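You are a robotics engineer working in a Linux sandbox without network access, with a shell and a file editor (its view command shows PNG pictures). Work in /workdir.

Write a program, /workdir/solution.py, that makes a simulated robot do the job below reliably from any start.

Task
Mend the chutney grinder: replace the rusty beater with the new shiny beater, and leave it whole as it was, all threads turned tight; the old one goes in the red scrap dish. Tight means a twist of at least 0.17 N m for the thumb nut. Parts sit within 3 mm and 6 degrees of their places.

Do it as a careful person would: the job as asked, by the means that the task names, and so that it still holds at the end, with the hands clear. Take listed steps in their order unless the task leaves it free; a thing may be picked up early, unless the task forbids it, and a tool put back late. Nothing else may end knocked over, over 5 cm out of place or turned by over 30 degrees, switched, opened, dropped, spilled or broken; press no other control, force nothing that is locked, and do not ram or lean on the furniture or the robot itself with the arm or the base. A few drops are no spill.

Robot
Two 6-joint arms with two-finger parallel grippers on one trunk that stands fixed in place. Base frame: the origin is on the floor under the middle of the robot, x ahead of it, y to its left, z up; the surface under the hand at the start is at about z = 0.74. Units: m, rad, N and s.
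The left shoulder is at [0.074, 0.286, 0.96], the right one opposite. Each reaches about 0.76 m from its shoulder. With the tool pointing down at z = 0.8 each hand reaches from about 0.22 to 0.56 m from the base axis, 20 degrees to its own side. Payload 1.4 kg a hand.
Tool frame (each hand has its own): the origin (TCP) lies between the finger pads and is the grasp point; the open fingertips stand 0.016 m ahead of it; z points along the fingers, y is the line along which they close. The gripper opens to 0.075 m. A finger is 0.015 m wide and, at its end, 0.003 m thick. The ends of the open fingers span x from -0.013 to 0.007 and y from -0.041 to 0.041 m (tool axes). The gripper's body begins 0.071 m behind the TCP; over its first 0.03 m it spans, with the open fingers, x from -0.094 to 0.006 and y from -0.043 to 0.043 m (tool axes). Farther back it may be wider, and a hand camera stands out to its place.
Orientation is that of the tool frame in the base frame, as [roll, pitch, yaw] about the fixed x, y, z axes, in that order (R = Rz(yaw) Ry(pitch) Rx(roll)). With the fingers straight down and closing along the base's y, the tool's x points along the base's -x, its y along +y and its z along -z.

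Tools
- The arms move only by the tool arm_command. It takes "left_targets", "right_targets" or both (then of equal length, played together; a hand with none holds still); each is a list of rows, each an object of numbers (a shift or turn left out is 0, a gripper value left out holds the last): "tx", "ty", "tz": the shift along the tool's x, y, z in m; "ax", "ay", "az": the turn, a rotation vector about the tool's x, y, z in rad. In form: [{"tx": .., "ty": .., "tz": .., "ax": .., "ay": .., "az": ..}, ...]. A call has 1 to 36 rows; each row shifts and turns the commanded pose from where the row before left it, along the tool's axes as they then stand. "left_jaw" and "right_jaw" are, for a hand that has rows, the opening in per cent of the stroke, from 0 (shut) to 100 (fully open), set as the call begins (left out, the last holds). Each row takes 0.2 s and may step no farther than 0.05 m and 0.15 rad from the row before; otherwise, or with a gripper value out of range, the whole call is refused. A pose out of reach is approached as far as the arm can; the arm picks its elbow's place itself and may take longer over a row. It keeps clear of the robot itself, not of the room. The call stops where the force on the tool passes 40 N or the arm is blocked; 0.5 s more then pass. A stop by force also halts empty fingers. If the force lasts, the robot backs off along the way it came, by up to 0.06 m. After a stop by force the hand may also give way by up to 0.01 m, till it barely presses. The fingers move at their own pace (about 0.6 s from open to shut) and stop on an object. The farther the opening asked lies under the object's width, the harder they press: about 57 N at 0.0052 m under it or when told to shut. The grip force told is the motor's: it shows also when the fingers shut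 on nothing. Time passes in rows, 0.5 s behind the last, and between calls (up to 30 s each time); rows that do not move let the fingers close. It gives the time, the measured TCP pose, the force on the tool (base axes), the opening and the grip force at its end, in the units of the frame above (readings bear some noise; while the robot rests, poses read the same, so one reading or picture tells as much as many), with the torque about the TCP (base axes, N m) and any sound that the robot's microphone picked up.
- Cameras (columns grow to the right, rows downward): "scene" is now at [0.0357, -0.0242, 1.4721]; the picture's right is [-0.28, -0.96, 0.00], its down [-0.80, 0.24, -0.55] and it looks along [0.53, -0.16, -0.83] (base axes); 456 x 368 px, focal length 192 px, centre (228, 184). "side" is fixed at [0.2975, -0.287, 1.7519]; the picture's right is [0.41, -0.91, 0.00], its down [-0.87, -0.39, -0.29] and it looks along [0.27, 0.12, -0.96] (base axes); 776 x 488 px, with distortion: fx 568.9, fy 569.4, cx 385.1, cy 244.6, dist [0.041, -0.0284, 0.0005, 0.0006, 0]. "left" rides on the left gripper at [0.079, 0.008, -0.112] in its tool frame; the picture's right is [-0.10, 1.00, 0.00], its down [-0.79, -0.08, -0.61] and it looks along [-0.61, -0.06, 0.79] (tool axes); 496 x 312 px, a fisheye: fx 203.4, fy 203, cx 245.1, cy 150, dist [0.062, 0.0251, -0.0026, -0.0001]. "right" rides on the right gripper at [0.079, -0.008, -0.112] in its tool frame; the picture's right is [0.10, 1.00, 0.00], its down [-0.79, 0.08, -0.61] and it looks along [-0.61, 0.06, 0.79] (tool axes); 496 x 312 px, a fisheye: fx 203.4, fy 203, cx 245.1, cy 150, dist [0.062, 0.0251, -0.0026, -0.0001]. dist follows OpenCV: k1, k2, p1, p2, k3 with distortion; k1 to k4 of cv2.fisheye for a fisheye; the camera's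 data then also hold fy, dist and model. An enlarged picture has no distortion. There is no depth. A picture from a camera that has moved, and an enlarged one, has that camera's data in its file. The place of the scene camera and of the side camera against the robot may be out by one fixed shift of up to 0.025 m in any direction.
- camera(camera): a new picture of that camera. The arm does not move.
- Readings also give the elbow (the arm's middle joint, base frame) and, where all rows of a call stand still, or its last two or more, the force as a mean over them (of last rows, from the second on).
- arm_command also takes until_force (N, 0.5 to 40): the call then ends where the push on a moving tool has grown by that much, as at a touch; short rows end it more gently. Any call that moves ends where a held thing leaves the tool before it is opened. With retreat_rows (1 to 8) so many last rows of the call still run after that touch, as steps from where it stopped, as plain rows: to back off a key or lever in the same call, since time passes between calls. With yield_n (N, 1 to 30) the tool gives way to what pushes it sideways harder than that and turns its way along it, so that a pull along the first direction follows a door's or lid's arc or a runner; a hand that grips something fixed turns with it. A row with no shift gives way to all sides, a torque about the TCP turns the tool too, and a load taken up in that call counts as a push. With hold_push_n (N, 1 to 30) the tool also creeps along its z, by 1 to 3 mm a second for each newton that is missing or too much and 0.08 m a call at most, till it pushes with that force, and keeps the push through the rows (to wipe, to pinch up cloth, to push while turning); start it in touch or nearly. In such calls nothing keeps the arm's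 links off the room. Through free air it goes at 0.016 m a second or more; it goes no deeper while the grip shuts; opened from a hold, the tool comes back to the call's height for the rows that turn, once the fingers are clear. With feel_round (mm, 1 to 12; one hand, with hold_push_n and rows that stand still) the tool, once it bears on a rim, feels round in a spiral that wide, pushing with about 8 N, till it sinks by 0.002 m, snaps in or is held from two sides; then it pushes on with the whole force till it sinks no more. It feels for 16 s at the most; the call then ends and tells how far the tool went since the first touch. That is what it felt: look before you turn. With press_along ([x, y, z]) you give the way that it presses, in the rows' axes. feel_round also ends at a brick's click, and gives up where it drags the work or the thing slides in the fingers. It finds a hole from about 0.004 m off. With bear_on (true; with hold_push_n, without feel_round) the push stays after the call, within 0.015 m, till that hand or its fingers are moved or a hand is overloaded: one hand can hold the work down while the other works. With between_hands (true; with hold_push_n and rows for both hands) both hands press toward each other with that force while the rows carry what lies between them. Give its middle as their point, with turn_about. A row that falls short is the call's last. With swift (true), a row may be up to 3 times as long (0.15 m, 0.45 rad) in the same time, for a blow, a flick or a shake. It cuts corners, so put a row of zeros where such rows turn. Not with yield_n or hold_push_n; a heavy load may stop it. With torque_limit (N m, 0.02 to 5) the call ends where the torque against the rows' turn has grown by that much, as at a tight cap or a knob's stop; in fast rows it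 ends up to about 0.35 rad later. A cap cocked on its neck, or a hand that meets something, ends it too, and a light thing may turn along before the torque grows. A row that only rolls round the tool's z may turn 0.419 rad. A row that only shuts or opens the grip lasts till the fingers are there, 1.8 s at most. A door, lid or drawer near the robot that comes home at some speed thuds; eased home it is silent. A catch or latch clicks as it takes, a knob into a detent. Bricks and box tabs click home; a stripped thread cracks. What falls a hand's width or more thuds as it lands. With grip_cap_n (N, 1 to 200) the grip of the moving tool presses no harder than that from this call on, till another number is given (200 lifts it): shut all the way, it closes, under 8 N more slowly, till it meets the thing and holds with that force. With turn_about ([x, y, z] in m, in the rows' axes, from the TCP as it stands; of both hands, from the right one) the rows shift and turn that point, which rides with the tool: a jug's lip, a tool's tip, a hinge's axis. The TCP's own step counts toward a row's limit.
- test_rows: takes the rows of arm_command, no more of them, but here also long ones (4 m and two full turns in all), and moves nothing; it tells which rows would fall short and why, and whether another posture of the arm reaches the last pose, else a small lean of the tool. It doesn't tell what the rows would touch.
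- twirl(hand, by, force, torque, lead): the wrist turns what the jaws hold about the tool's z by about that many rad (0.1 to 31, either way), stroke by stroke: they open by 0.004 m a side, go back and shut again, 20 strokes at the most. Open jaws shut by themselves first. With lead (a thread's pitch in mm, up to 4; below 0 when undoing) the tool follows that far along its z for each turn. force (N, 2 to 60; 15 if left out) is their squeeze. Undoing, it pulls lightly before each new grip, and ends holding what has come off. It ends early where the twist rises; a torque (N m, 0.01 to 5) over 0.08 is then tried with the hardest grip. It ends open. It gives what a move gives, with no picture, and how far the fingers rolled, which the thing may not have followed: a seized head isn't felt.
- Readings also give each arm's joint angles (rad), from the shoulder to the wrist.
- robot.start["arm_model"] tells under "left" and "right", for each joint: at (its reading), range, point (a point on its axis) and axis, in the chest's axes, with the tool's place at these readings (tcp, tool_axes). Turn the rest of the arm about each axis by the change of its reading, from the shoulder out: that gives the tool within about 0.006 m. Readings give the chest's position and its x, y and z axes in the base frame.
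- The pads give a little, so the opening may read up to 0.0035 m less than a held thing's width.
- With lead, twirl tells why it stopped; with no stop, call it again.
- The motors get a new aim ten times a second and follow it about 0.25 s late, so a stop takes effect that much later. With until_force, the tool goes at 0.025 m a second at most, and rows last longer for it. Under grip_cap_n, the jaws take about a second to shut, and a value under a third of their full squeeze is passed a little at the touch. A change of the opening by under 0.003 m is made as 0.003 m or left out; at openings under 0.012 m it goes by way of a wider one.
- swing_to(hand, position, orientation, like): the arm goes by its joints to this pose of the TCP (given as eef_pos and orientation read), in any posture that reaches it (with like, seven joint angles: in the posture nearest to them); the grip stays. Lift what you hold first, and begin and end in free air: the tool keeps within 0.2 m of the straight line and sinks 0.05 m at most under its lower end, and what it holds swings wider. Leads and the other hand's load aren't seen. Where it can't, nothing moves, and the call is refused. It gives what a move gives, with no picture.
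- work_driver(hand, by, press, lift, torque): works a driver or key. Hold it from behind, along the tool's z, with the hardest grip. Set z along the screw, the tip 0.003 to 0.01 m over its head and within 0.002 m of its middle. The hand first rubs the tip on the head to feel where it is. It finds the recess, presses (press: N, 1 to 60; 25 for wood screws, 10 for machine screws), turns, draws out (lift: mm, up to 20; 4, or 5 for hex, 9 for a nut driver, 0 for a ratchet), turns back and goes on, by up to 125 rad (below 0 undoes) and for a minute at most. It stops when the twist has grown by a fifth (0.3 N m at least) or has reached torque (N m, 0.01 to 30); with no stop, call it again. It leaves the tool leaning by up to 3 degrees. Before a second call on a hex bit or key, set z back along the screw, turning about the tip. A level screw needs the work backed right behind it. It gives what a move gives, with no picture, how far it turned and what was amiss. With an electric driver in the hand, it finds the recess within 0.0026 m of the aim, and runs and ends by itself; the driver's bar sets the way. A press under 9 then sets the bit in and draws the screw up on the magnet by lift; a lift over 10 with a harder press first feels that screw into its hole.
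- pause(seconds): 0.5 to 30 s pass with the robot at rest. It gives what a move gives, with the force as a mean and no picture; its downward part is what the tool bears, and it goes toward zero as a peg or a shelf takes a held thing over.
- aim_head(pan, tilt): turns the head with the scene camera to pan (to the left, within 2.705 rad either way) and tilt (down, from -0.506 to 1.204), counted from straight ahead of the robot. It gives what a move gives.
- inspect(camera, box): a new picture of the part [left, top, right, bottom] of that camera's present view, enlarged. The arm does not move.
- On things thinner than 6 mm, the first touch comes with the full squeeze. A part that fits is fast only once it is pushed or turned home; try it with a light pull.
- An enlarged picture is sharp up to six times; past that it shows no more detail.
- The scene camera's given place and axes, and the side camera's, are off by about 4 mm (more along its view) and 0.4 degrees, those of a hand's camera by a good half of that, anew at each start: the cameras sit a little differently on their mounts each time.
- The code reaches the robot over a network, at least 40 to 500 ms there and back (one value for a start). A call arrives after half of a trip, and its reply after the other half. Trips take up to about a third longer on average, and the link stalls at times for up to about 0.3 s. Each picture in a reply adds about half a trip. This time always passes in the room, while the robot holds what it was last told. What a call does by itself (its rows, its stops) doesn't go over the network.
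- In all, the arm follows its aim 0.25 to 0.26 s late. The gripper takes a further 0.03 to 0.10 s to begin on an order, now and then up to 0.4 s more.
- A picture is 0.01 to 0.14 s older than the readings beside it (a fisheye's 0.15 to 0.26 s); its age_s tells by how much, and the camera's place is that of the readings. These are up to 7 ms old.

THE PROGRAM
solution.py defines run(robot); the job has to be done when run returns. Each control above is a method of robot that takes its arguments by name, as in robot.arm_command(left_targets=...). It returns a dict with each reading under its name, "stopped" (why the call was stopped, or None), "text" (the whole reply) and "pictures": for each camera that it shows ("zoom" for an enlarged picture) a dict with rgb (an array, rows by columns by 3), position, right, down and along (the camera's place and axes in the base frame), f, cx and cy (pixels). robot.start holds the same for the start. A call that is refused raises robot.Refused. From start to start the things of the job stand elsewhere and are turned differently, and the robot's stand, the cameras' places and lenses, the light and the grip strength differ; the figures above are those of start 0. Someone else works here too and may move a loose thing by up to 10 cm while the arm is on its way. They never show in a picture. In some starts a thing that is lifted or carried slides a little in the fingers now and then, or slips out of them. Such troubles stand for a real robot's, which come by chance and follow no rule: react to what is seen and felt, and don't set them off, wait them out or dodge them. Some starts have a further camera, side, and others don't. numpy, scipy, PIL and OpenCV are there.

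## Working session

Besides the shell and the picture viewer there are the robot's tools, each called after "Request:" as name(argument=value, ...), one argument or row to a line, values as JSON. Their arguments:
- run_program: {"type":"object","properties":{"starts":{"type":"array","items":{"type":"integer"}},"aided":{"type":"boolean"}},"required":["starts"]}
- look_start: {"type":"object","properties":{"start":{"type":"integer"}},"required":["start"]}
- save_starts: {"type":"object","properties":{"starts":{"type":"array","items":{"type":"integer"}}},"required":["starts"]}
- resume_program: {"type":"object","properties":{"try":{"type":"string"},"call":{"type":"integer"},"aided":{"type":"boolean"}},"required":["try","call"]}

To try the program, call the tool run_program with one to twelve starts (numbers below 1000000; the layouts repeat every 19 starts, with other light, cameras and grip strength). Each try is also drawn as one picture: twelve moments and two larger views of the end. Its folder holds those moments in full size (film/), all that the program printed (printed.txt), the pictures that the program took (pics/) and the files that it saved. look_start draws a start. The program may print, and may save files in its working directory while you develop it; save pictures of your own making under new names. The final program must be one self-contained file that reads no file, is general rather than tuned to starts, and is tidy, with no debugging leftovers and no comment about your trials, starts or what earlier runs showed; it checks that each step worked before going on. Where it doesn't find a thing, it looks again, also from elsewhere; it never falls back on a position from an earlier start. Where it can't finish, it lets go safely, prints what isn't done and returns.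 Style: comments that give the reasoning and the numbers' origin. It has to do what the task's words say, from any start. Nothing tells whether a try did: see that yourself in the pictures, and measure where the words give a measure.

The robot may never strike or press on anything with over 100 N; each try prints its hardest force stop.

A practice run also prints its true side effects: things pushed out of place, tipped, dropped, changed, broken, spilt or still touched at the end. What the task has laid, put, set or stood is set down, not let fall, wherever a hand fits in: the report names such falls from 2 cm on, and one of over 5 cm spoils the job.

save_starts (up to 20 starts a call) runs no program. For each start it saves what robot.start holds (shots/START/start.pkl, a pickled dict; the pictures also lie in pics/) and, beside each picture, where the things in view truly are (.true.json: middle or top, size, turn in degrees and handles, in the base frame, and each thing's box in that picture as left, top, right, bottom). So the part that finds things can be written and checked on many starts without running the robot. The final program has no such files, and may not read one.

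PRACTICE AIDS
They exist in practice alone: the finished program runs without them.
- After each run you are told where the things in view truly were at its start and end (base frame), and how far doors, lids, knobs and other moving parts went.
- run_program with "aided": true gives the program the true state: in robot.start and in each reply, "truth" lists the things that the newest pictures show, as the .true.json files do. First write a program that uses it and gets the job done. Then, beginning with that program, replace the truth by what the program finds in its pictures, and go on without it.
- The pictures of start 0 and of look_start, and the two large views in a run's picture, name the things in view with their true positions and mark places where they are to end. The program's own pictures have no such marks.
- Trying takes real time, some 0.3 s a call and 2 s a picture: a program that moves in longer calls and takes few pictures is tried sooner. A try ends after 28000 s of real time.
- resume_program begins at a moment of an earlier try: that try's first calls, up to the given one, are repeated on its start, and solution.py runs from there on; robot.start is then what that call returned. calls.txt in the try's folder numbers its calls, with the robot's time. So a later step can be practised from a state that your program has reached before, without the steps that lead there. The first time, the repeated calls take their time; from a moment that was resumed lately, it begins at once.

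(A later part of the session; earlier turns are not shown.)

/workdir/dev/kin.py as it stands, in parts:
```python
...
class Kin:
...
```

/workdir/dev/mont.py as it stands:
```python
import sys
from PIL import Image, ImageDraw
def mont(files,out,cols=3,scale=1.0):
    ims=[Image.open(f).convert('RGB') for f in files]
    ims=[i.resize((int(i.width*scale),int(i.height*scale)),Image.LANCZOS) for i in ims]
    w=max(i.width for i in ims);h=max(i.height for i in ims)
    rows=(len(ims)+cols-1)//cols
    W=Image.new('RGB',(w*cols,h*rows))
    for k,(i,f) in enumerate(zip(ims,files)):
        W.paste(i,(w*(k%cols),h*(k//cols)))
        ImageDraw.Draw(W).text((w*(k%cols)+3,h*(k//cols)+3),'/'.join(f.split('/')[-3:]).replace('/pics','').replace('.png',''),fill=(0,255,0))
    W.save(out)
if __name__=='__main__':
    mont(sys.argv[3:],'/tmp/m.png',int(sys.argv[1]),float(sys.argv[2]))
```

```bash
cd /workdir; cat > dev/cam.py <<'E'
import numpy as np, json, cv2
from PIL import Image
def load(f):
    d=json.load(open(f.replace('.png','.json'))); d['rgb']=np.array(Image.open(f).convert('RGB')); return d
def proj(c,P):
    P=np.atleast_2d(P); R=np.array([c['right'],c['down'],c['along']]); X=(P-np.array(c['position']))@R.T
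    fy=c.get('fy',c['f'])
    if c.get('model')=='fisheye':
        r=np.hypot(X[:,0],X[:,1]); th=np.arctan2(r,X[:,2]); k=c['dist']
        td=th*(1+k[0]*th**2+k[1]*th**4+k[2]*th**6+k[3]*th**8)
        x=X[:,0]/r*td;y=X[:,1]/r*td
    else:
        x=X[:,0]/X[:,2];y=X[:,1]/X[:,2]
        if 'dist' in c:
            k=c['dist'];r2=x*x+y*y;g=1+k[0]*r2+k[1]*r2**2+k[4]*r2**3
            x,y=x*g+2*k[2]*x*y+k[3]*(r2+2*x*x),y*g+k[2]*(r2+2*y*y)+2*k[3]*x*y
    return np.stack([c['cx']+c['f']*x,c['cy']+fy*y],1)
E
cat > /tmp/a.py <<'E'
import sys; sys.path.insert(0,'dev')
from cam import *
out=[]
for n in ['005','008','011','012']:
    c=load(f'runs/002_start0/pics/{n}_zoom.png'); im=c['rgb'].copy()
    a=np.linspace(0,2*np.pi,60)
    for r,z,col in[(0.012,0.836,(0,255,0)),(0.062,0.851,(255,0,0)),(0.07,0.74,(0,255,255))]:
        for u in proj(c,np.stack([0.423+r*np.cos(a),-0.076+r*np.sin(a),z+0*a],1)): cv2.circle(im,tuple(int(round(v)) for v in u),1,col,-1)
    Image.fromarray(im).save(f'/tmp/o{n}.png'); out.append(f'/tmp/o{n}.png')
from mont import mont
mont(out,'/tmp/m.png',2,1.3)
# start errors from boxes
import pickle,glob
for s in range(19):
  for h in('left','right'):
    c=load(f'shots/{s}/pics/000_{h}.png'); T=json.load(open(f'shots/{s}/pics/000_{h}.true.json'))['things']
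    e=[]
    for t in T:
        if t['name'] in('shiny beater','filter lid','pressing disc','thumb nut') and 'box' in t:
            b=t['box']; e.append((np.array([(b[0]+b[2])/2,(b[1]+b[3])/2])-proj(c,t['centre'])[0]).round(0).tolist())
    print(s,h,e,end=' | ')
  print()
E
python3 /tmp/a.py
```

```text
0 left [[4.0, -7.0], [1.0, -4.0]] | 0 right [[-2.0, -9.0], [-4.0, -8.0], [-6.0, -12.0], [-6.0, -12.0]] | 
1 left [[-4.0, 3.0], [-5.0, -0.0], [-6.0, -1.0]] | 1 right [[-3.0, 2.0], [-1.0, 4.0], [-5.0, 5.0], [-5.0, 6.0]] | 
2 left [[-4.0, 6.0], [-8.0, 1.0], [-9.0, -1.0]] | 2 right [[-5.0, -0.0], [-6.0, -1.0], [-7.0, -1.0]] | 
3 left [[4.0, 2.0], [2.0, -4.0], [2.0, -2.0]] | 3 right [[-11.0, 1.0], [-15.0, 4.0], [-14.0, 3.0]] | 
4 left [[11.0, 9.0], [12.0, 3.0], [11.0, 5.0]] | 4 right [[6.0, -4.0], [5.0, -8.0], [3.0, -18.0], [0.0, -16.0]] | 
5 left [[4.0, 3.0], [1.0, -6.0], [1.0, -9.0]] | 5 right [[-6.0, -14.0], [-6.0, -14.0], [-7.0, -19.0], [-7.0, -19.0]] | 
6 left [[11.0, 4.0], [9.0, 5.0], [10.0, 1.0], [9.0, 2.0]] | 6 right [[-3.0, -8.0], [-4.0, -7.0], [-5.0, -10.0], [-5.0, -11.0]] | 
7 left [[-4.0, -9.0], [-2.0, -6.0], [6.0, -3.0], [5.0, -5.0]] | 7 right [[2.0, 6.0], [4.0, 8.0], [2.0, 6.0], [1.0, 5.0]] | 
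8 left [[-7.0, -2.0], [-7.0, -2.0]] | 8 right [[-7.0, 2.0], [-6.0, 5.0], [-11.0, 4.0], [-11.0, 4.0]] | 
9 left [[-1.0, -4.0], [-3.0, -1.0], [-2.0, -6.0], [-2.0, -6.0]] | 9 right [[-6.0, 7.0], [-3.0, 10.0], [-9.0, 13.0], [-8.0, 12.0]] | 
10 left [[-0.0, 4.0], [-7.0, -3.0], [-8.0, -8.0]] | 10 right [[1.0, 1.0], [3.0, 12.0], [2.0, 11.0], [2.0, 13.0]] | 
11 left [[6.0, -8.0], [9.0, -4.0], [7.0, -3.0]] | 11 right [[6.0, -4.0], [1.0, 0.0], [1.0, -2.0], [2.0, -2.0]] | 
12 left [[4.0, 0.0], [7.0, 2.0], [3.0, -3.0], [2.0, -7.0]] | 12 right [[-0.0, -2.0], [-0.0, 8.0], [-1.0, 9.0]] | 
13 left [[-20.0, 13.0], [-30.0, -4.0], [-30.0, -10.0]] | 13 right [[-2.0, -2.0], [-3.0, 0.0], [-2.0, 1.0]] | 
14 left [[6.0, -2.0], [10.0, 7.0], [8.0, 11.0]] | 14 right [[-9.0, 7.0], [-7.0, 10.0], [-14.0, 12.0], [-15.0, 12.0]] | 
15 left [[-4.0, 2.0], [-8.0, -4.0], [-8.0, -7.0]] | 15 right [[-2.0, -4.0], [1.0, -1.0], [-0.0, -1.0], [1.0, 0.0]] | 
16 left [[2.0, -6.0], [1.0, -10.0], [1.0, -9.0]] | 16 right [[-2.0, -3.0], [-4.0, 23.0], [-3.0, 20.0]] | 
17 left [[6.0, -1.0], [4.0, 2.0], [2.0, 3.0]] | 17 right [[-3.0, 6.0], [-3.0, 2.0], [-8.0, -4.0], [-7.0, -5.0]] | 
18 left [[-10.0, -8.0], [-8.0, -6.0], [1.0, -2.0], [-0.0, -6.0]] | 18 right [[-4.0, -3.0], [-3.0, -4.0]] | 
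```

View /tmp/m.png

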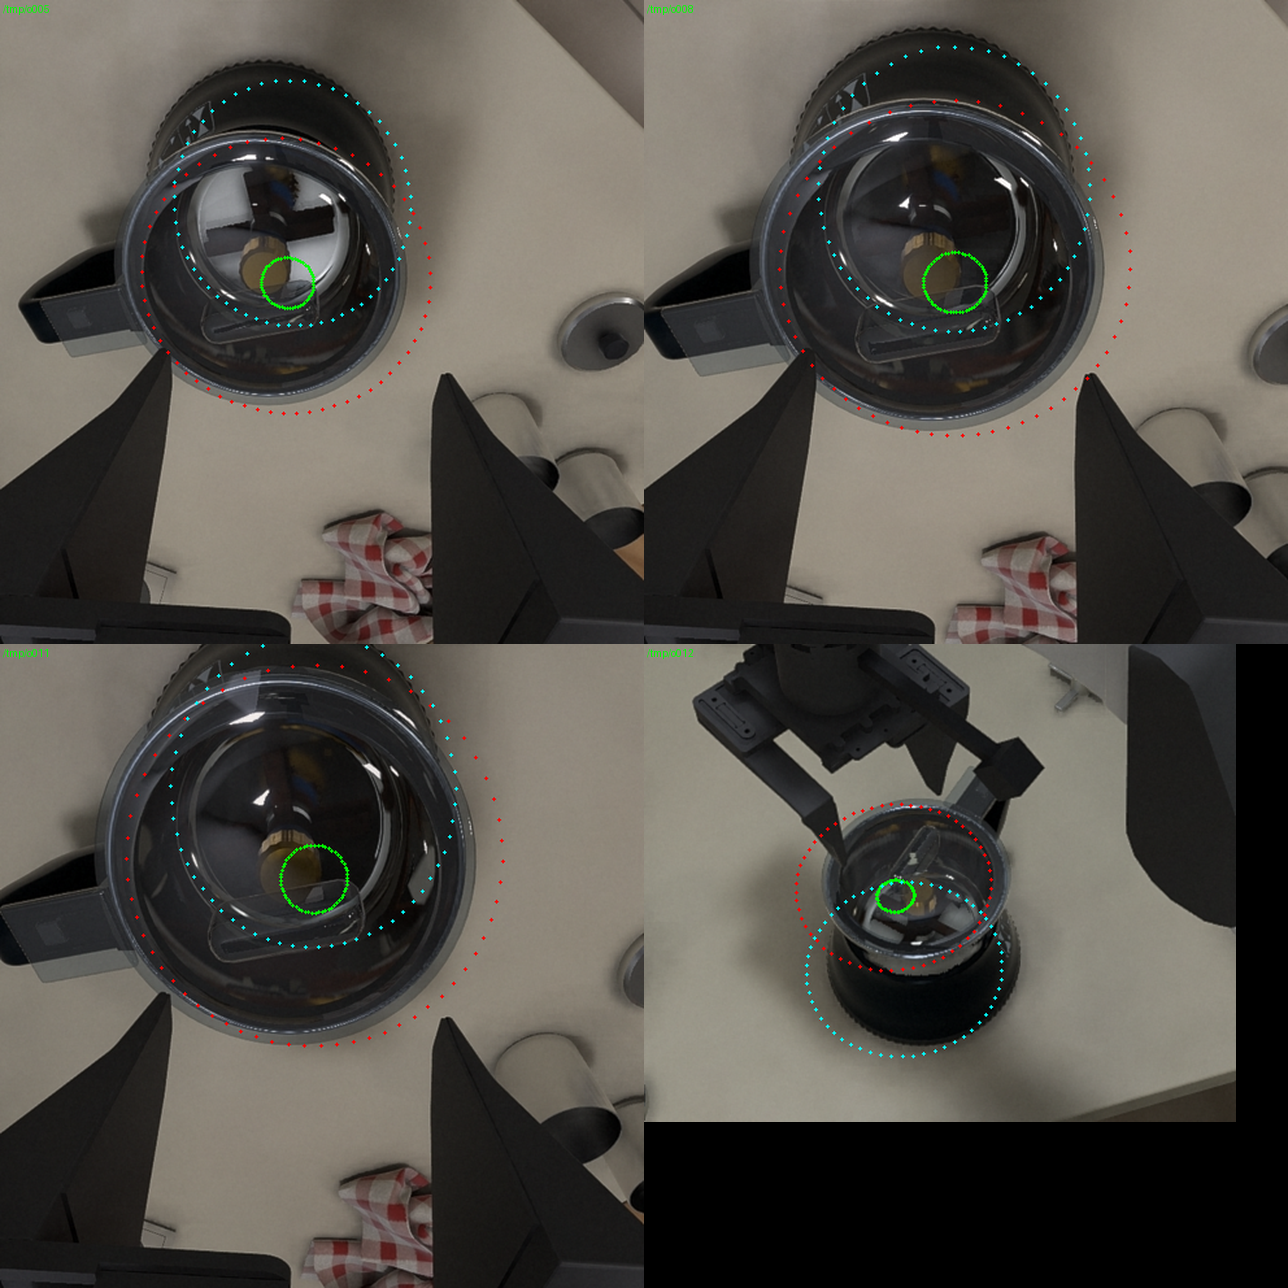

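```bash
cd /workdir; cat > dev/base.py <<'E'
import numpy as np, pickle, time, os, cv2
from scipy.spatial.transform import Rotation as Rot
np.set_printoptions(precision=4,suppress=True,linewidth=200)
def rv(v): return Rot.from_rotvec(v).as_matrix()
def vr(R): return Rot.from_matrix(R).as_rotvec()
def pose(r,h):
    return np.array(r[h+'_eef_pos']), Rot.from_euler('xyz',r[h+'_orientation']).as_matrix()
def rows(p0,R0,p1,R1,step=0.03,turn=0.12):
    w=vr(R0.T@R1)
    n=int(max(1,np.ceil(np.linalg.norm(p1-p0)/step),np.ceil(np.linalg.norm(w)/turn)))
    out=[];R=R0
    for i in range(n):
        t=R.T@(p1-p0)/n
        out.append(dict(tx=t[0],ty=t[1],tz=t[2],ax=w[0]/n,ay=w[1]/n,az=w[2]/n))
        R=R@rv(w/n)
    return [{k:float(v) for k,v in r.items()} for r in out]
def down(yaw): return Rot.from_euler('xyz',[np.pi,0,np.pi+yaw]).as_matrix()
SIDE={'left':1,'right':-1}
LO=np.array([-2.58,-1.53,0.035,-1.5359,0.035,-2.059]);HI=np.array([3.0,2.059,3.05,1.5359,3.1,2.059])
def Rx(a): return rv([a,0,0])
def Ry(a): return rv([0,a,0])
def Rz(a): return rv([0,0,a])
def fk(h,q):
    """q: six joint readings"""
    s=-SIDE[h]
    R=Rz(s*q[0]); p=np.array([0.06,0.3*SIDE[h],0.96])+R@[0.02,0,0]
    R=R@Ry(q[1]); p=p+R@[0,0,0.264]
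    R=R@Ry(q[2]-np.pi/2); p=p+R@[0.245,0,0.06]
    R=R@Ry(q[3]-np.pi/2); p=p+R@[0,0,-0.074]
    R=R@Rx(-s*(q[4]-np.pi/2))@Rz(-s*q[5]); p=p+R@[-0.0439,0,-0.1663]
    return p,R@np.diag([-1,1,-1.])
def ik(h,p,R):
    s=-SIDE[h]
    W=p-R@[0.0439,0,0.1663]-[0.06,0.3*SIDE[h],0.96]
    a=np.arctan2(W[1],W[0]); M=Rz(-a)@R@np.diag([-1,1,-1.])
    pit,rol,yaw=Rot.from_matrix(M).as_euler('YXZ')
    P=Rz(-a)@W-[0.02,0,0]-Ry(pit)@[0,0,-0.074]
    d=np.hypot(P[0],P[2]); L1=0.264;L2=np.hypot(0.245,0.06)
    c=(L1*L1+d*d-L2*L2)/(2*L1*d)
    if abs(c)>1: return None
    q1=np.arctan2(P[0],P[2])-np.arccos(c)
    F=P-L1*np.array([np.sin(q1),0,np.cos(q1)])
    fp=np.arctan2(0.06,0.245)-np.arctan2(F[2],F[0])
    return np.array([s*a,q1,fp-q1+np.pi/2,pit-fp+np.pi/2,np.pi/2-s*rol,-s*yaw])
def margin(h,p,R):
    q=ik(h,p,R)
    return -1 if q is None else min((q-LO).min(),(HI-q).min())
def joints(r,h): return np.array(r[h+'_joint angles'])[[0,1,3,4,5,6]]
def strip(r): return {k:v for k,v in r.items() if k not in('truth',)}
class Arm:
    def __init__(s,robot,h,cmd=None):
        s.robot=robot;s.h=h;s.r=robot.start
        s.p,s.R=pose(s.r,h) if cmd is None else cmd
    def go(s,p=None,R=None,jaw=None,step=0.03,turn=0.12,still=0,**kw):
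        p=s.p if p is None else np.array(p,float);R=s.R if R is None else R
        rr=rows(s.p,s.R,p,R,step,turn)+[{'tx':0.}]*still
        if jaw is not None: kw[s.h+'_jaw']=jaw
        while rr:
            s.r=s.robot.arm_command(**{s.h+'_targets':rr[:36]},**kw); rr=rr[36:]
            if s.r['stopped']: break
        s.p,s.R=p,R
        return s.r
    def show(s,tag=''):
        r=s.r;h=s.h;p,R=pose(r,h)
        extra=[l for l in r['text'].split('\n') if not l.startswith(('left_','right_','chest','head','t:')) and 'joints allow' not in l]
        print(tag,'t',r['t'],'p',p,'err mm',((p-s.p)*1000).round(1),'deg',np.degrees(vr(R@s.R.T)).round(1),'F',r[h+'_ft_force'],'T',r[h+'_torque'],'w',r[h+'_width'],'g',r[h+'_grip_force'],r['stopped'] or '',extra or '')
E
cat > /tmp/a.py <<'E'
import sys; sys.path.insert(0,'dev')
from base import *
for s in (0,2,3):
  r=pickle.load(open(f'shots/{s}/start.pkl','rb'))
  for h in SIDE:
    p,R=pose(r,h);q=joints(r,h);p2,R2=fk(h,q);print(p2-p,vr(R2@R.T),ik(h,p,R)-q)
from kin import Kin
for h in SIDE:
    k=Kin(r,h);q=np.array([.3,.5,1.,.7,1.1,.8]);p,R=k.fk(np.insert(q,2,0));p2,R2=fk(h,q);print(p2-p,vr(R2@R.T),ik(h,p,R)-q)
E
python3 /tmp/a.py
cat > dev/e1.py <<'E'
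def run(robot):
    rng=np.random.default_rng(1)
    A={h:Arm(robot,h) for h in SIDE}
    A['left'].go([0.25,0.35,1.0],down(0))
    a=A['right'];log=[]
    a.go([0.33,-0.15,0.95],down(0.3));a.show('base')
    for i in range(3): a.go();a.show('zero')
    for d in ([1,0,0],[0,1,0],[0,0,1]):
        for sg in [1]*5+[-1]*7+[1]*2:
            a.go(a.p+sg*0.001*np.array(d));a.show(str(d)+str(sg))
    n=0
    while n<45:
        p=rng.uniform([0.25,-0.35,0.9],[0.5,0.0,1.0])
        if np.hypot(p[0]-.423,p[1]+.076)<0.13: p[2]=max(p[2],0.95)
        az=np.arctan2(p[1]+0.3,p[0]-0.06)
        R=rv(rng.normal(0,0.2,3)*[1,1,0]*(n%2))@down(az+rng.uniform(-1.7,1.7)*(1 if n%3 else 0.3))
        if margin('right',p,R)<0.05: continue
        if min(margin('right',a.p+(p-a.p)*t,a.R@rv(t*vr(a.R.T@R))) for t in np.linspace(0,1,10))<0.02: continue
        r=a.go(p,R,still=2);a.show(n);c=robot.camera(camera='right')
        log.append(dict(r=strip(r),pic=c['pictures']['right'],cmd=(p,R)));n+=1
    pickle.dump(log,open('log.pkl','wb'))
E
cat dev/base.py dev/e1.py > solution.py
```

```text
[-0.      0.0002 -0.0001] [0.0016 0.001  0.0006] [ 0.0002 -0.0009  0.0007 -0.0015 -0.0005 -0.0004]
[0.0003 0.0001 0.0001] [-0.0008 -0.0004 -0.0006] [-0.0006 -0.0009  0.0016 -0.0003 -0.0008 -0.0012]
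[-0.0001  0.0002 -0.0004] [0.0004 0.0034 0.0006] [ 0.0011 -0.0022  0.0004 -0.0014  0.0013  0.0005]
[ 0.0003  0.0003 -0.0004] [-0.0005  0.0002 -0.0006] [-0.0002 -0.0019  0.0007  0.0007 -0.0002 -0.0008]
[ 0.0002  0.0001 -0.0001] [ 0.0005 -0.0006  0.0014] [ 0.0001 -0.0004  0.0001  0.0011 -0.0001 -0.0013]
[ 0.0002 -0.     -0.0001] [ 0.0001  0.0011 -0.0006] [ 0.0007 -0.0013  0.0009 -0.0006  0.0007  0.0001]
[ 0.0001  0.0001 -0.0003] [-0.      0.0001 -0.    ] [ 0.0004  0.0002 -0.0014  0.0011  0.0003  0.0002]
[ 0.0001  0.     -0.0002] [ 0.0001 -0.0001 -0.    ] [-0.      0.0001 -0.0009  0.0011 -0.     -0.0001]
```

Request:
run_program(
  starts=[0],
)

```text
start 0: the program ran to its end; ended at 217 s after 137 calls; force stops 0; side effects: none; picture: runs/003_start0/film.png
truly, at the start (base frame, m): chutney jar middle [0.44, -0.092, 0.795], turned -46.0 degrees; shiny beater middle [0.64, -0.272, 0.749], turned -55.0 degrees; sealing collar middle [0.423, -0.076, 0.813], turned -46.0 degrees; thumb nut middle [0.423, -0.076, 0.827], turned -46.0 degrees; chutney jar lid middle [0.435, -0.088, 0.864], turned -46.0 degrees; rusty beater middle [0.423, -0.076, 0.799], turned -46.0 degrees; scrap dish top [0.666, -0.438, 0.744], turned 180.0 degrees; filter lid middle [0.373, 0.162, 0.753], turned -90.0 degrees; brass tray middle [0.448, -0.433, 0.748], turned -90.0 degrees; filter pot middle [0.473, 0.157, 0.775], turned -90.0 degrees; pressing disc middle [0.378, 0.262, 0.769], turned -90.0 degrees; pierced cup middle [0.473, 0.262, 0.773], turned -90.0 degrees
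truly, at the end (base frame, m): chutney jar middle [0.44, -0.092, 0.795], turned -46.0 degrees; shiny beater middle [0.64, -0.272, 0.749], turned -55.0 degrees; thumb nut middle [0.423, -0.076, 0.827], turned -46.0 degrees; chutney jar lid middle [0.435, -0.088, 0.864], turned -46.0 degrees; rusty beater middle [0.423, -0.076, 0.799], turned -46.0 degrees; scrap dish top [0.666, -0.438, 0.744], turned 180.0 degrees; brass tray middle [0.448, -0.433, 0.748], turned -90.0 degrees; red scrap dish middle [0.666, -0.438, 0.751], turned 180.0 degrees; pressing disc middle [0.378, 0.262, 0.769], turned -90.0 degrees; pierced cup middle [0.473, 0.262, 0.773], turned -90.0 degrees; filter lid middle [0.373, 0.162, 0.753], turned -90.0 degrees; red gift box right inner wall middle [0.443, 0.468, 0.741], turned to 0.0 degrees (shut 90.0, open 0.0); red gift box right front ear middle [0.354, 0.555, 0.741], turned to -0.0 degrees (shut 90.0, open 0.0); red gift box right wall top middle [0.443, 0.505, 0.741], turned to 0.0 degrees (shut 90.0, open 0.0); red gift box right outer wall middle [0.443, 0.542, 0.741], turned to -0.0 degrees (shut 90.0, open 0.0); filter pot middle [0.473, 0.157, 0.775], turned -90.0 degrees
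truly, parts that move: red gift box right inner wall turns from 90 (shut) to 0 (open) degrees: 0 at the start, 0 to 0 on the way, 0 at the end; red gift box right front ear turns from 90 (shut) to 0 (open) degrees: -0 at the start, -0 to -0 on the way, -0 at the end; red gift box right wall top turns from 90 (shut) to 0 (open) degrees: 0 at the start, 0 to 0 on the way, 0 at the end; red gift box right outer wall turns from 90 (shut) to 0 (open) degrees: -0 at the start, -0 to -0 on the way, -0 at the end; red gift box front wall turns from 90 (shut) to 0 (open) degrees: 0 at the start, 0 to 0 on the way, 0 at the end; red gift box right back ear turns from 90 (shut) to 0 (open) degrees: 0 at the start, 0 to 0 on the way, 0 at the end
737  0.9506] err mm [-1.7  1.7  0.6] deg [0.1 0.4 0.4] F [3.5, 2.8, 1.0] T [0.04, 0.02, 0.04] w 0.075 g 0.0  
28 t 149.5 p [ 0.3463 -0.1534  0.9621] err mm [-0.1  0.4  0.1] deg [-0.4 -0.  -0.3] F [3.4, 1.6, 1.2] T [-0.01, -0.04, -0.06] w 0.075 g 0.0  
29 t 155.7 p [ 0.3962 -0.3264  0.9056] err mm [-0.   0.7  0.4] deg [0.5 0.2 0.5] F [-0.2, 0.1, 1.0] T [0.02, 0.02, 0.03] w 0.075 g 0.0  
30 t 159.7 p [ 0.3435 -0.3293  0.9622] err mm [ 2.   0.3 -1.8] deg [-0.2  0.2 -0.2] F [0.0, 0.0, -1.7] T [-0.03, -0.04, 0.0] w 0.075 g 0.0  
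31 t 164.9 p [ 0.3783 -0.181   0.9515] err mm [-2.3  1.3 -2.6] deg [0.2 0.5 0. ] F [1.4, 2.9, 0.9] T [0.01, 0.02, -0.03] w 0.075 g 0.2  
32 t 169.2 p [ 0.3783 -0.2434  0.9175] err mm [-0.5  0.3  0.1] deg [-0.4  0.5  0.4] F [-1.1, 0.4, -1.9] T [-0.05, 0.01, 0.04] w 0.075 g 0.1  
33 t 172.4 p [ 0.2579 -0.0579  0.9062] err mm [-1.3  0.5  1. ] deg [0.  0.6 0.2] F [-2.1, -2.9, -1.4] T [0.02, 0.05, 0.01] w 0.075 g 0.1  
34 t 176.8 p [ 0.2912 -0.1958  0.9435] err mm [ 1.  -0.5 -0.4] deg [-0.1  0.   0.6] F [0.6, 0.7, -2.3] T [0.05, -0.06, 0.01] w 0.075 g 0.1  
35 t 182.2 p [ 0.3375 -0.1609  0.9501] err mm [-0.8 -1.1  0.1] deg [-0.2  0.3  0. ] F [1.9, 1.0, 0.6] T [-0.02, 0.03, 0.0] w 0.075 g 0.0  
36 t 185.8 p [ 0.4026 -0.2607  0.911 ] err mm [-0.9  1.7  1. ] deg [ 0.3 -0.3  0.5] F [-4.0, -1.4, -1.3] T [0.05, -0.02, 0.01] w 0.075 g 0.1  
37 t 189.3 p [ 0.3525 -0.2443  0.9823] err mm [1.  0.8 0.9] deg [-0.3 -0.1 -0.2] F [1.7, 0.6, 1.2] T [-0.01, -0.02, 0.0] w 0.075 g 0.0  
38 t 195.8 p [ 0.3505 -0.2264  0.9966] err mm [ 0.2  0.7 -0.8] deg [ 0.  -0.1  0.7] F [3.0, 0.8, 1.2] T [0.02, -0.06, 0.04] w 0.075 g 0.0  
39 t 200.3 p [ 0.3514 -0.102   0.9509] err mm [-2.7  0.1  0.9] deg [-0.1  0.4  0. ] F [-3.9, -1.9, -2.2] T [0.04, 0.04, -0.06] w 0.075 g 0.1  
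40 t 203.1 p [ 0.2902 -0.2538  0.9439] err mm [ 0.7 -0.5  1.9] deg [-0.2  0.2 -0.1] F [3.4, 1.2, -0.2] T [-0.06, 0.06, -0.03] w 0.075 g 0.0  
41 t 206.1 p [ 0.4659 -0.279   0.9136] err mm [-1.6  1.9  3.2] deg [-0.5 -0.1  0.3] F [-4.1, -0.6, 0.0] T [-0.01, -0.02, -0.02] w 0.075 g 0.1  
42 t 209.5 p [ 0.2796 -0.1002  0.9548] err mm [-3.3 -0.8 -0.9] deg [0.  0.1 0.6] F [1.8, 1.3, -0.3] T [0.05, -0.05, 0.02] w 0.075 g 0.1  
43 t 212.3 p [ 0.2895 -0.0286  0.9168] err mm [-2.1  1.   1.1] deg [-0.4 -0.3  0.2] F [-3.4, -3.8, -0.1] T [0.0, -0.07, -0.03] w 0.075 g 0.1  
44 t 216.6 p [ 0.4795 -0.3476  0.9156] err mm [-2.   1.7 -0.6] deg [-0.2 -0.1 -0.1] F [-3.6, -0.5, -1.0] T [0.01, 0.01, 0.01] w 0.075 g 0.0
```

```bash
cd /workdir; head -47 runs/003_start0/printed.txt | cut -c1-150 | sed 's/w 0.075.*//; s/p \[[^]]*\]//' ; cd runs/003_start0/pics; python3 /workdir/dev/mont.py 4 0.75 $(ls *_right.png | head -13 | tail -12)
```

```text
base t 4.6  err mm [-1.6 -1.9  0.7] deg [0.3 0.4 0.2] F [-1.0, 0.0, -0.2] T [0.02, 0.08, 0.02] 
zero t 5.5  err mm [-1.6 -1.6  0.7] deg [0.2 0.3 0.3] F [-0.3, -0.2, -0.4] T [-0.01, 0.03, 0.03] 
zero t 6.5  err mm [-1.5 -1.6  0.7] deg [0.2 0.3 0.3] F [0.0, 0.3, -0.2] T [-0.02, 0.02, 0.01] 
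zero t 7.5  err mm [-1.5 -1.6  0.7] deg [0.2 0.3 0.3] F [0.1, -0.2, 0.1] T [0.02, 0.05, 0.0] 
[1, 0, 0]1 t 8.5  err mm [-1.6 -1.3  1. ] deg [0.3 0.1 0.2] F [-2.3, -1.6, -1.1] T [0.01, 0.05, 0.02] 
[1, 0, 0]1 t 9.5  err mm [-1.7 -0.8  0.4] deg [0.3 0.1 0.2] F [-3.2, -1.7, -1.6] T [0.01, 0.02, 0.02] 
[1, 0, 0]1 t 10.4  err mm [-1.5 -1.6  0.2] deg [0.3 0.1 0. ] F [-2.4, -1.3, -0.1] T [-0.03, 0.02, -0.02] 
[1, 0, 0]1 t 11.4  err mm [-1.9 -1.2 -0.4] deg [0.2 0.2 0. ] F [-3.8, -1.6, -0.5] T [-0.02, 0.05, -0.03] 
[1, 0, 0]1 t 12.4  err mm [-1.2 -0.7 -0.9] deg [0.2 0.2 0. ] F [-4.3, -1.1, -0.7] T [0.01, 0.02, -0.03] 
[1, 0, 0]-1 t 13.3  err mm [-0.3 -0.6 -0.8] deg [0.2 0.2 0. ] F [-0.2, -0.9, -0.5] T [-0.02, 0.0, -0.02] 
[1, 0, 0]-1 t 14.3  err mm [-0.7 -1.  -1. ] deg [ 0.2  0.3 -0. ] F [-1.3, -0.1, -1.3] T [0.01, 0.03, 0.0] 
[1, 0, 0]-1 t 15.3  err mm [-1.1 -1.8 -1.2] deg [ 0.3  0.2 -0. ] F [3.6, 2.0, 0.4] T [-0.02, 0.06, 0.0] 
[1, 0, 0]-1 t 16.3  err mm [-1.1 -1.1 -1.2] deg [0.3 0.3 0.2] F [1.2, -0.4, -1.0] T [0.05, -0.01, 0.0] 
[1, 0, 0]-1 t 17.3  err mm [-0.3 -0.9 -0.7] deg [0.3 0.2 0.2] F [3.9, 1.6, -0.5] T [0.04, 0.02, 0.01] 
[1, 0, 0]-1 t 18.3  err mm [-0.1 -0.2 -0.1] deg [0.3 0.1 0.2] F [2.8, 0.1, 0.6] T [0.07, -0.01, -0.03] 
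[1, 0, 0]-1 t 19.2  err mm [-0.4  0.1 -0.7] deg [0.3 0.2 0.2] F [2.9, 1.1, 0.3] T [0.02, 0.03, 0.01] 
[1, 0, 0]1 t 20.2  err mm [-1.2 -0.2 -0.8] deg [0.3 0.2 0.2] F [1.9, 0.9, 0.1] T [-0.03, 0.0, -0.02] 
[1, 0, 0]1 t 21.2  err mm [-1.2  0.  -0.1] deg [0.3 0.1 0.1] F [-3.2, -0.9, -1.3] T [0.02, -0.01, 0.02] 
[0, 1, 0]1 t 22.2  err mm [-1.2 -0.7 -0.8] deg [0.3 0.2 0.2] F [-2.1, -1.1, -1.5] T [0.02, 0.03, -0.01] 
[0, 1, 0]1 t 23.2  err mm [-0.7 -1.  -0.4] deg [0.3 0.1 0.2] F [-3.3, -2.9, -1.8] T [0.0, 0.0, 0.03] 
[0, 1, 0]1 t 24.2  err mm [-0.7 -0.1 -0.1] deg [ 0.3 -0.   0.2] F [-3.3, -1.9, -1.0] T [0.01, 0.02, 0.0] 
[0, 1, 0]1 t 25.1  err mm [-0.9 -0.4  0.1] deg [ 0.4 -0.1  0.2] F [-2.9, -1.5, -1.0] T [0.03, 0.04, 0.01] 
[0, 1, 0]1 t 26.1  err mm [0.4 0.3 1.4] deg [ 0.5 -0.1  0.3] F [-2.8, -2.2, -1.3] T [0.05, 0.0, 0.05] 
[0, 1, 0]-1 t 27.1  err mm [0.5 0.8 1.2] deg [ 0.4 -0.2  0.2] F [-0.1, 0.3, 0.6] T [-0.01, -0.02, 0.03] 
[0, 1, 0]-1 t 28.1  err mm [0.5 1.8 1.1] deg [ 0.4 -0.2  0.2] F [0.2, -0.5, 1.3] T [0.02, -0.01, -0.01] 
[0, 1, 0]-1 t 29.1  err mm [0.8 1.2 0.5] deg [ 0.3 -0.  -0. ] F [0.8, 1.8, 2.9] T [-0.02, -0.03, 0.02] 
[0, 1, 0]-1 t 30.1  err mm [-0.7  0.9 -0.7] deg [ 0.3  0.2 -0.1] F [3.2, 1.9, 1.6] T [0.01, 0.06, -0.01] 
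[0, 1, 0]-1 t 31.1  err mm [-0.3 -0.1 -1. ] deg [ 0.2  0.3 -0.2] F [3.7, 2.5, 1.2] T [0.03, 0.03, -0.03] 
[0, 1, 0]-1 t 32.1  err mm [-0.3  0.5 -0.4] deg [ 0.3  0.2 -0.2] F [3.4, 1.8, 0.5] T [-0.01, 0.05, -0.03] 
[0, 1, 0]-1 t 33.0  err mm [-0.3  1.  -0.7] deg [ 0.3  0.2 -0.2] F [2.7, 2.2, 0.3] T [0.07, 0.01, -0.05] 
[0, 1, 0]1 t 34.0  err mm [-0.4  0.  -0.7] deg [ 0.3  0.2 -0.2] F [3.5, 2.9, 0.4] T [-0.02, 0.04, -0.03] 
[0, 1, 0]1 t 35.0  err mm [-0.5 -0.4 -0.7] deg [ 0.3  0.2 -0.1] F [-1.6, -1.3, -0.9] T [0.0, 0.04, 0.02] 
[0, 0, 1]1 t 36.0  err mm [ 0.4  0.6 -0.5] deg [ 0.3 -0.   0. ] F [-1.9, -1.3, -1.3] T [0.03, 0.0, -0.02] 
[0, 0, 1]1 t 37.0  err mm [ 0.7  0.7 -0.9] deg [ 0.4 -0.1  0. ] F [1.4, -0.5, -1.0] T [0.01, 0.0, 0.0] 
[0, 0, 1]1 t 37.9  err mm [1.2 1.5 0. ] deg [ 0.4 -0.2  0.1] F [-1.3, -0.9, -1.2] T [0.03, 0.0, 0.02] 
[0, 0, 1]1 t 38.9  err mm [ 1.2  1.2 -0.5] deg [ 0.4 -0.1 -0. ] F [-1.0, -1.3, -1.1] T [0.07, -0.02, -0.03] 
[0, 0, 1]1 t 39.9  err mm [ 1.1  0.9 -1.4] deg [ 0.4 -0.1 -0. ] F [-1.2, -0.4, -2.2] T [0.04, -0.06, 0.01] 
[0, 0, 1]-1 t 40.9  err mm [ 1.1  1.3 -0.4] deg [ 0.4 -0.1  0.1] F [-3.2, -2.0, -1.3] T [0.04, 0.0, 0.02] 
[0, 0, 1]-1 t 41.9  err mm [-0.2  0.8 -0.5] deg [0.3 0.1 0.1] F [1.6, 1.0, 0.8] T [-0.01, 0.03, 0.01] 
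[0, 0, 1]-1 t 42.9  err mm [-0.3  0.8  0.4] deg [0.3 0.1 0.1] F [2.5, 1.2, 0.7] T [0.05, 0.0, 0.01] 
[0, 0, 1]-1 t 43.9  err mm [-0.6  0.8  0.5] deg [0.3 0.1 0.1] F [1.5, 0.9, 1.0] T [0.0, 0.02, 0.03] 
[0, 0, 1]-1 t 44.8  err mm [-0.9  0.2  0.4] deg [0.3 0.1 0.1] F [-0.1, 0.3, 0.1] T [0.01, 0.0, 0.01] 
[0, 0, 1]-1 t 45.9  err mm [-1.6 -0.1  0.3] deg [0.2 0.3 0.1] F [3.3, 2.0, 1.1] T [0.0, 0.01, -0.02] 
[0, 0, 1]-1 t 46.9  err mm [-1.6  0.   0.1] deg [0.2 0.3 0.1] F [3.2, 1.9, 0.6] T [0.02, 0.05, 0.0] 
[0, 0, 1]1 t 47.9  err mm [-1.1  0.1 -0.2] deg [0.3 0.2 0.1] F [0.1, -0.2, -1.5] T [0.03, -0.04, -0.03] 
[0, 0, 1]1 t 48.8  err mm [1.2 1.1 1.9] deg [ 0.4 -0.2  0. ] F [-3.3, -1.3, -1.9] T [0.01, 0.0, 0.04] 
0 t 50.8  err mm [0.7 1.2 0.2] deg [ 0.  -0.2 -0.4] F [-2.7, -2.1, -1.9] T [0.04, -0.01, -0.01] 
```

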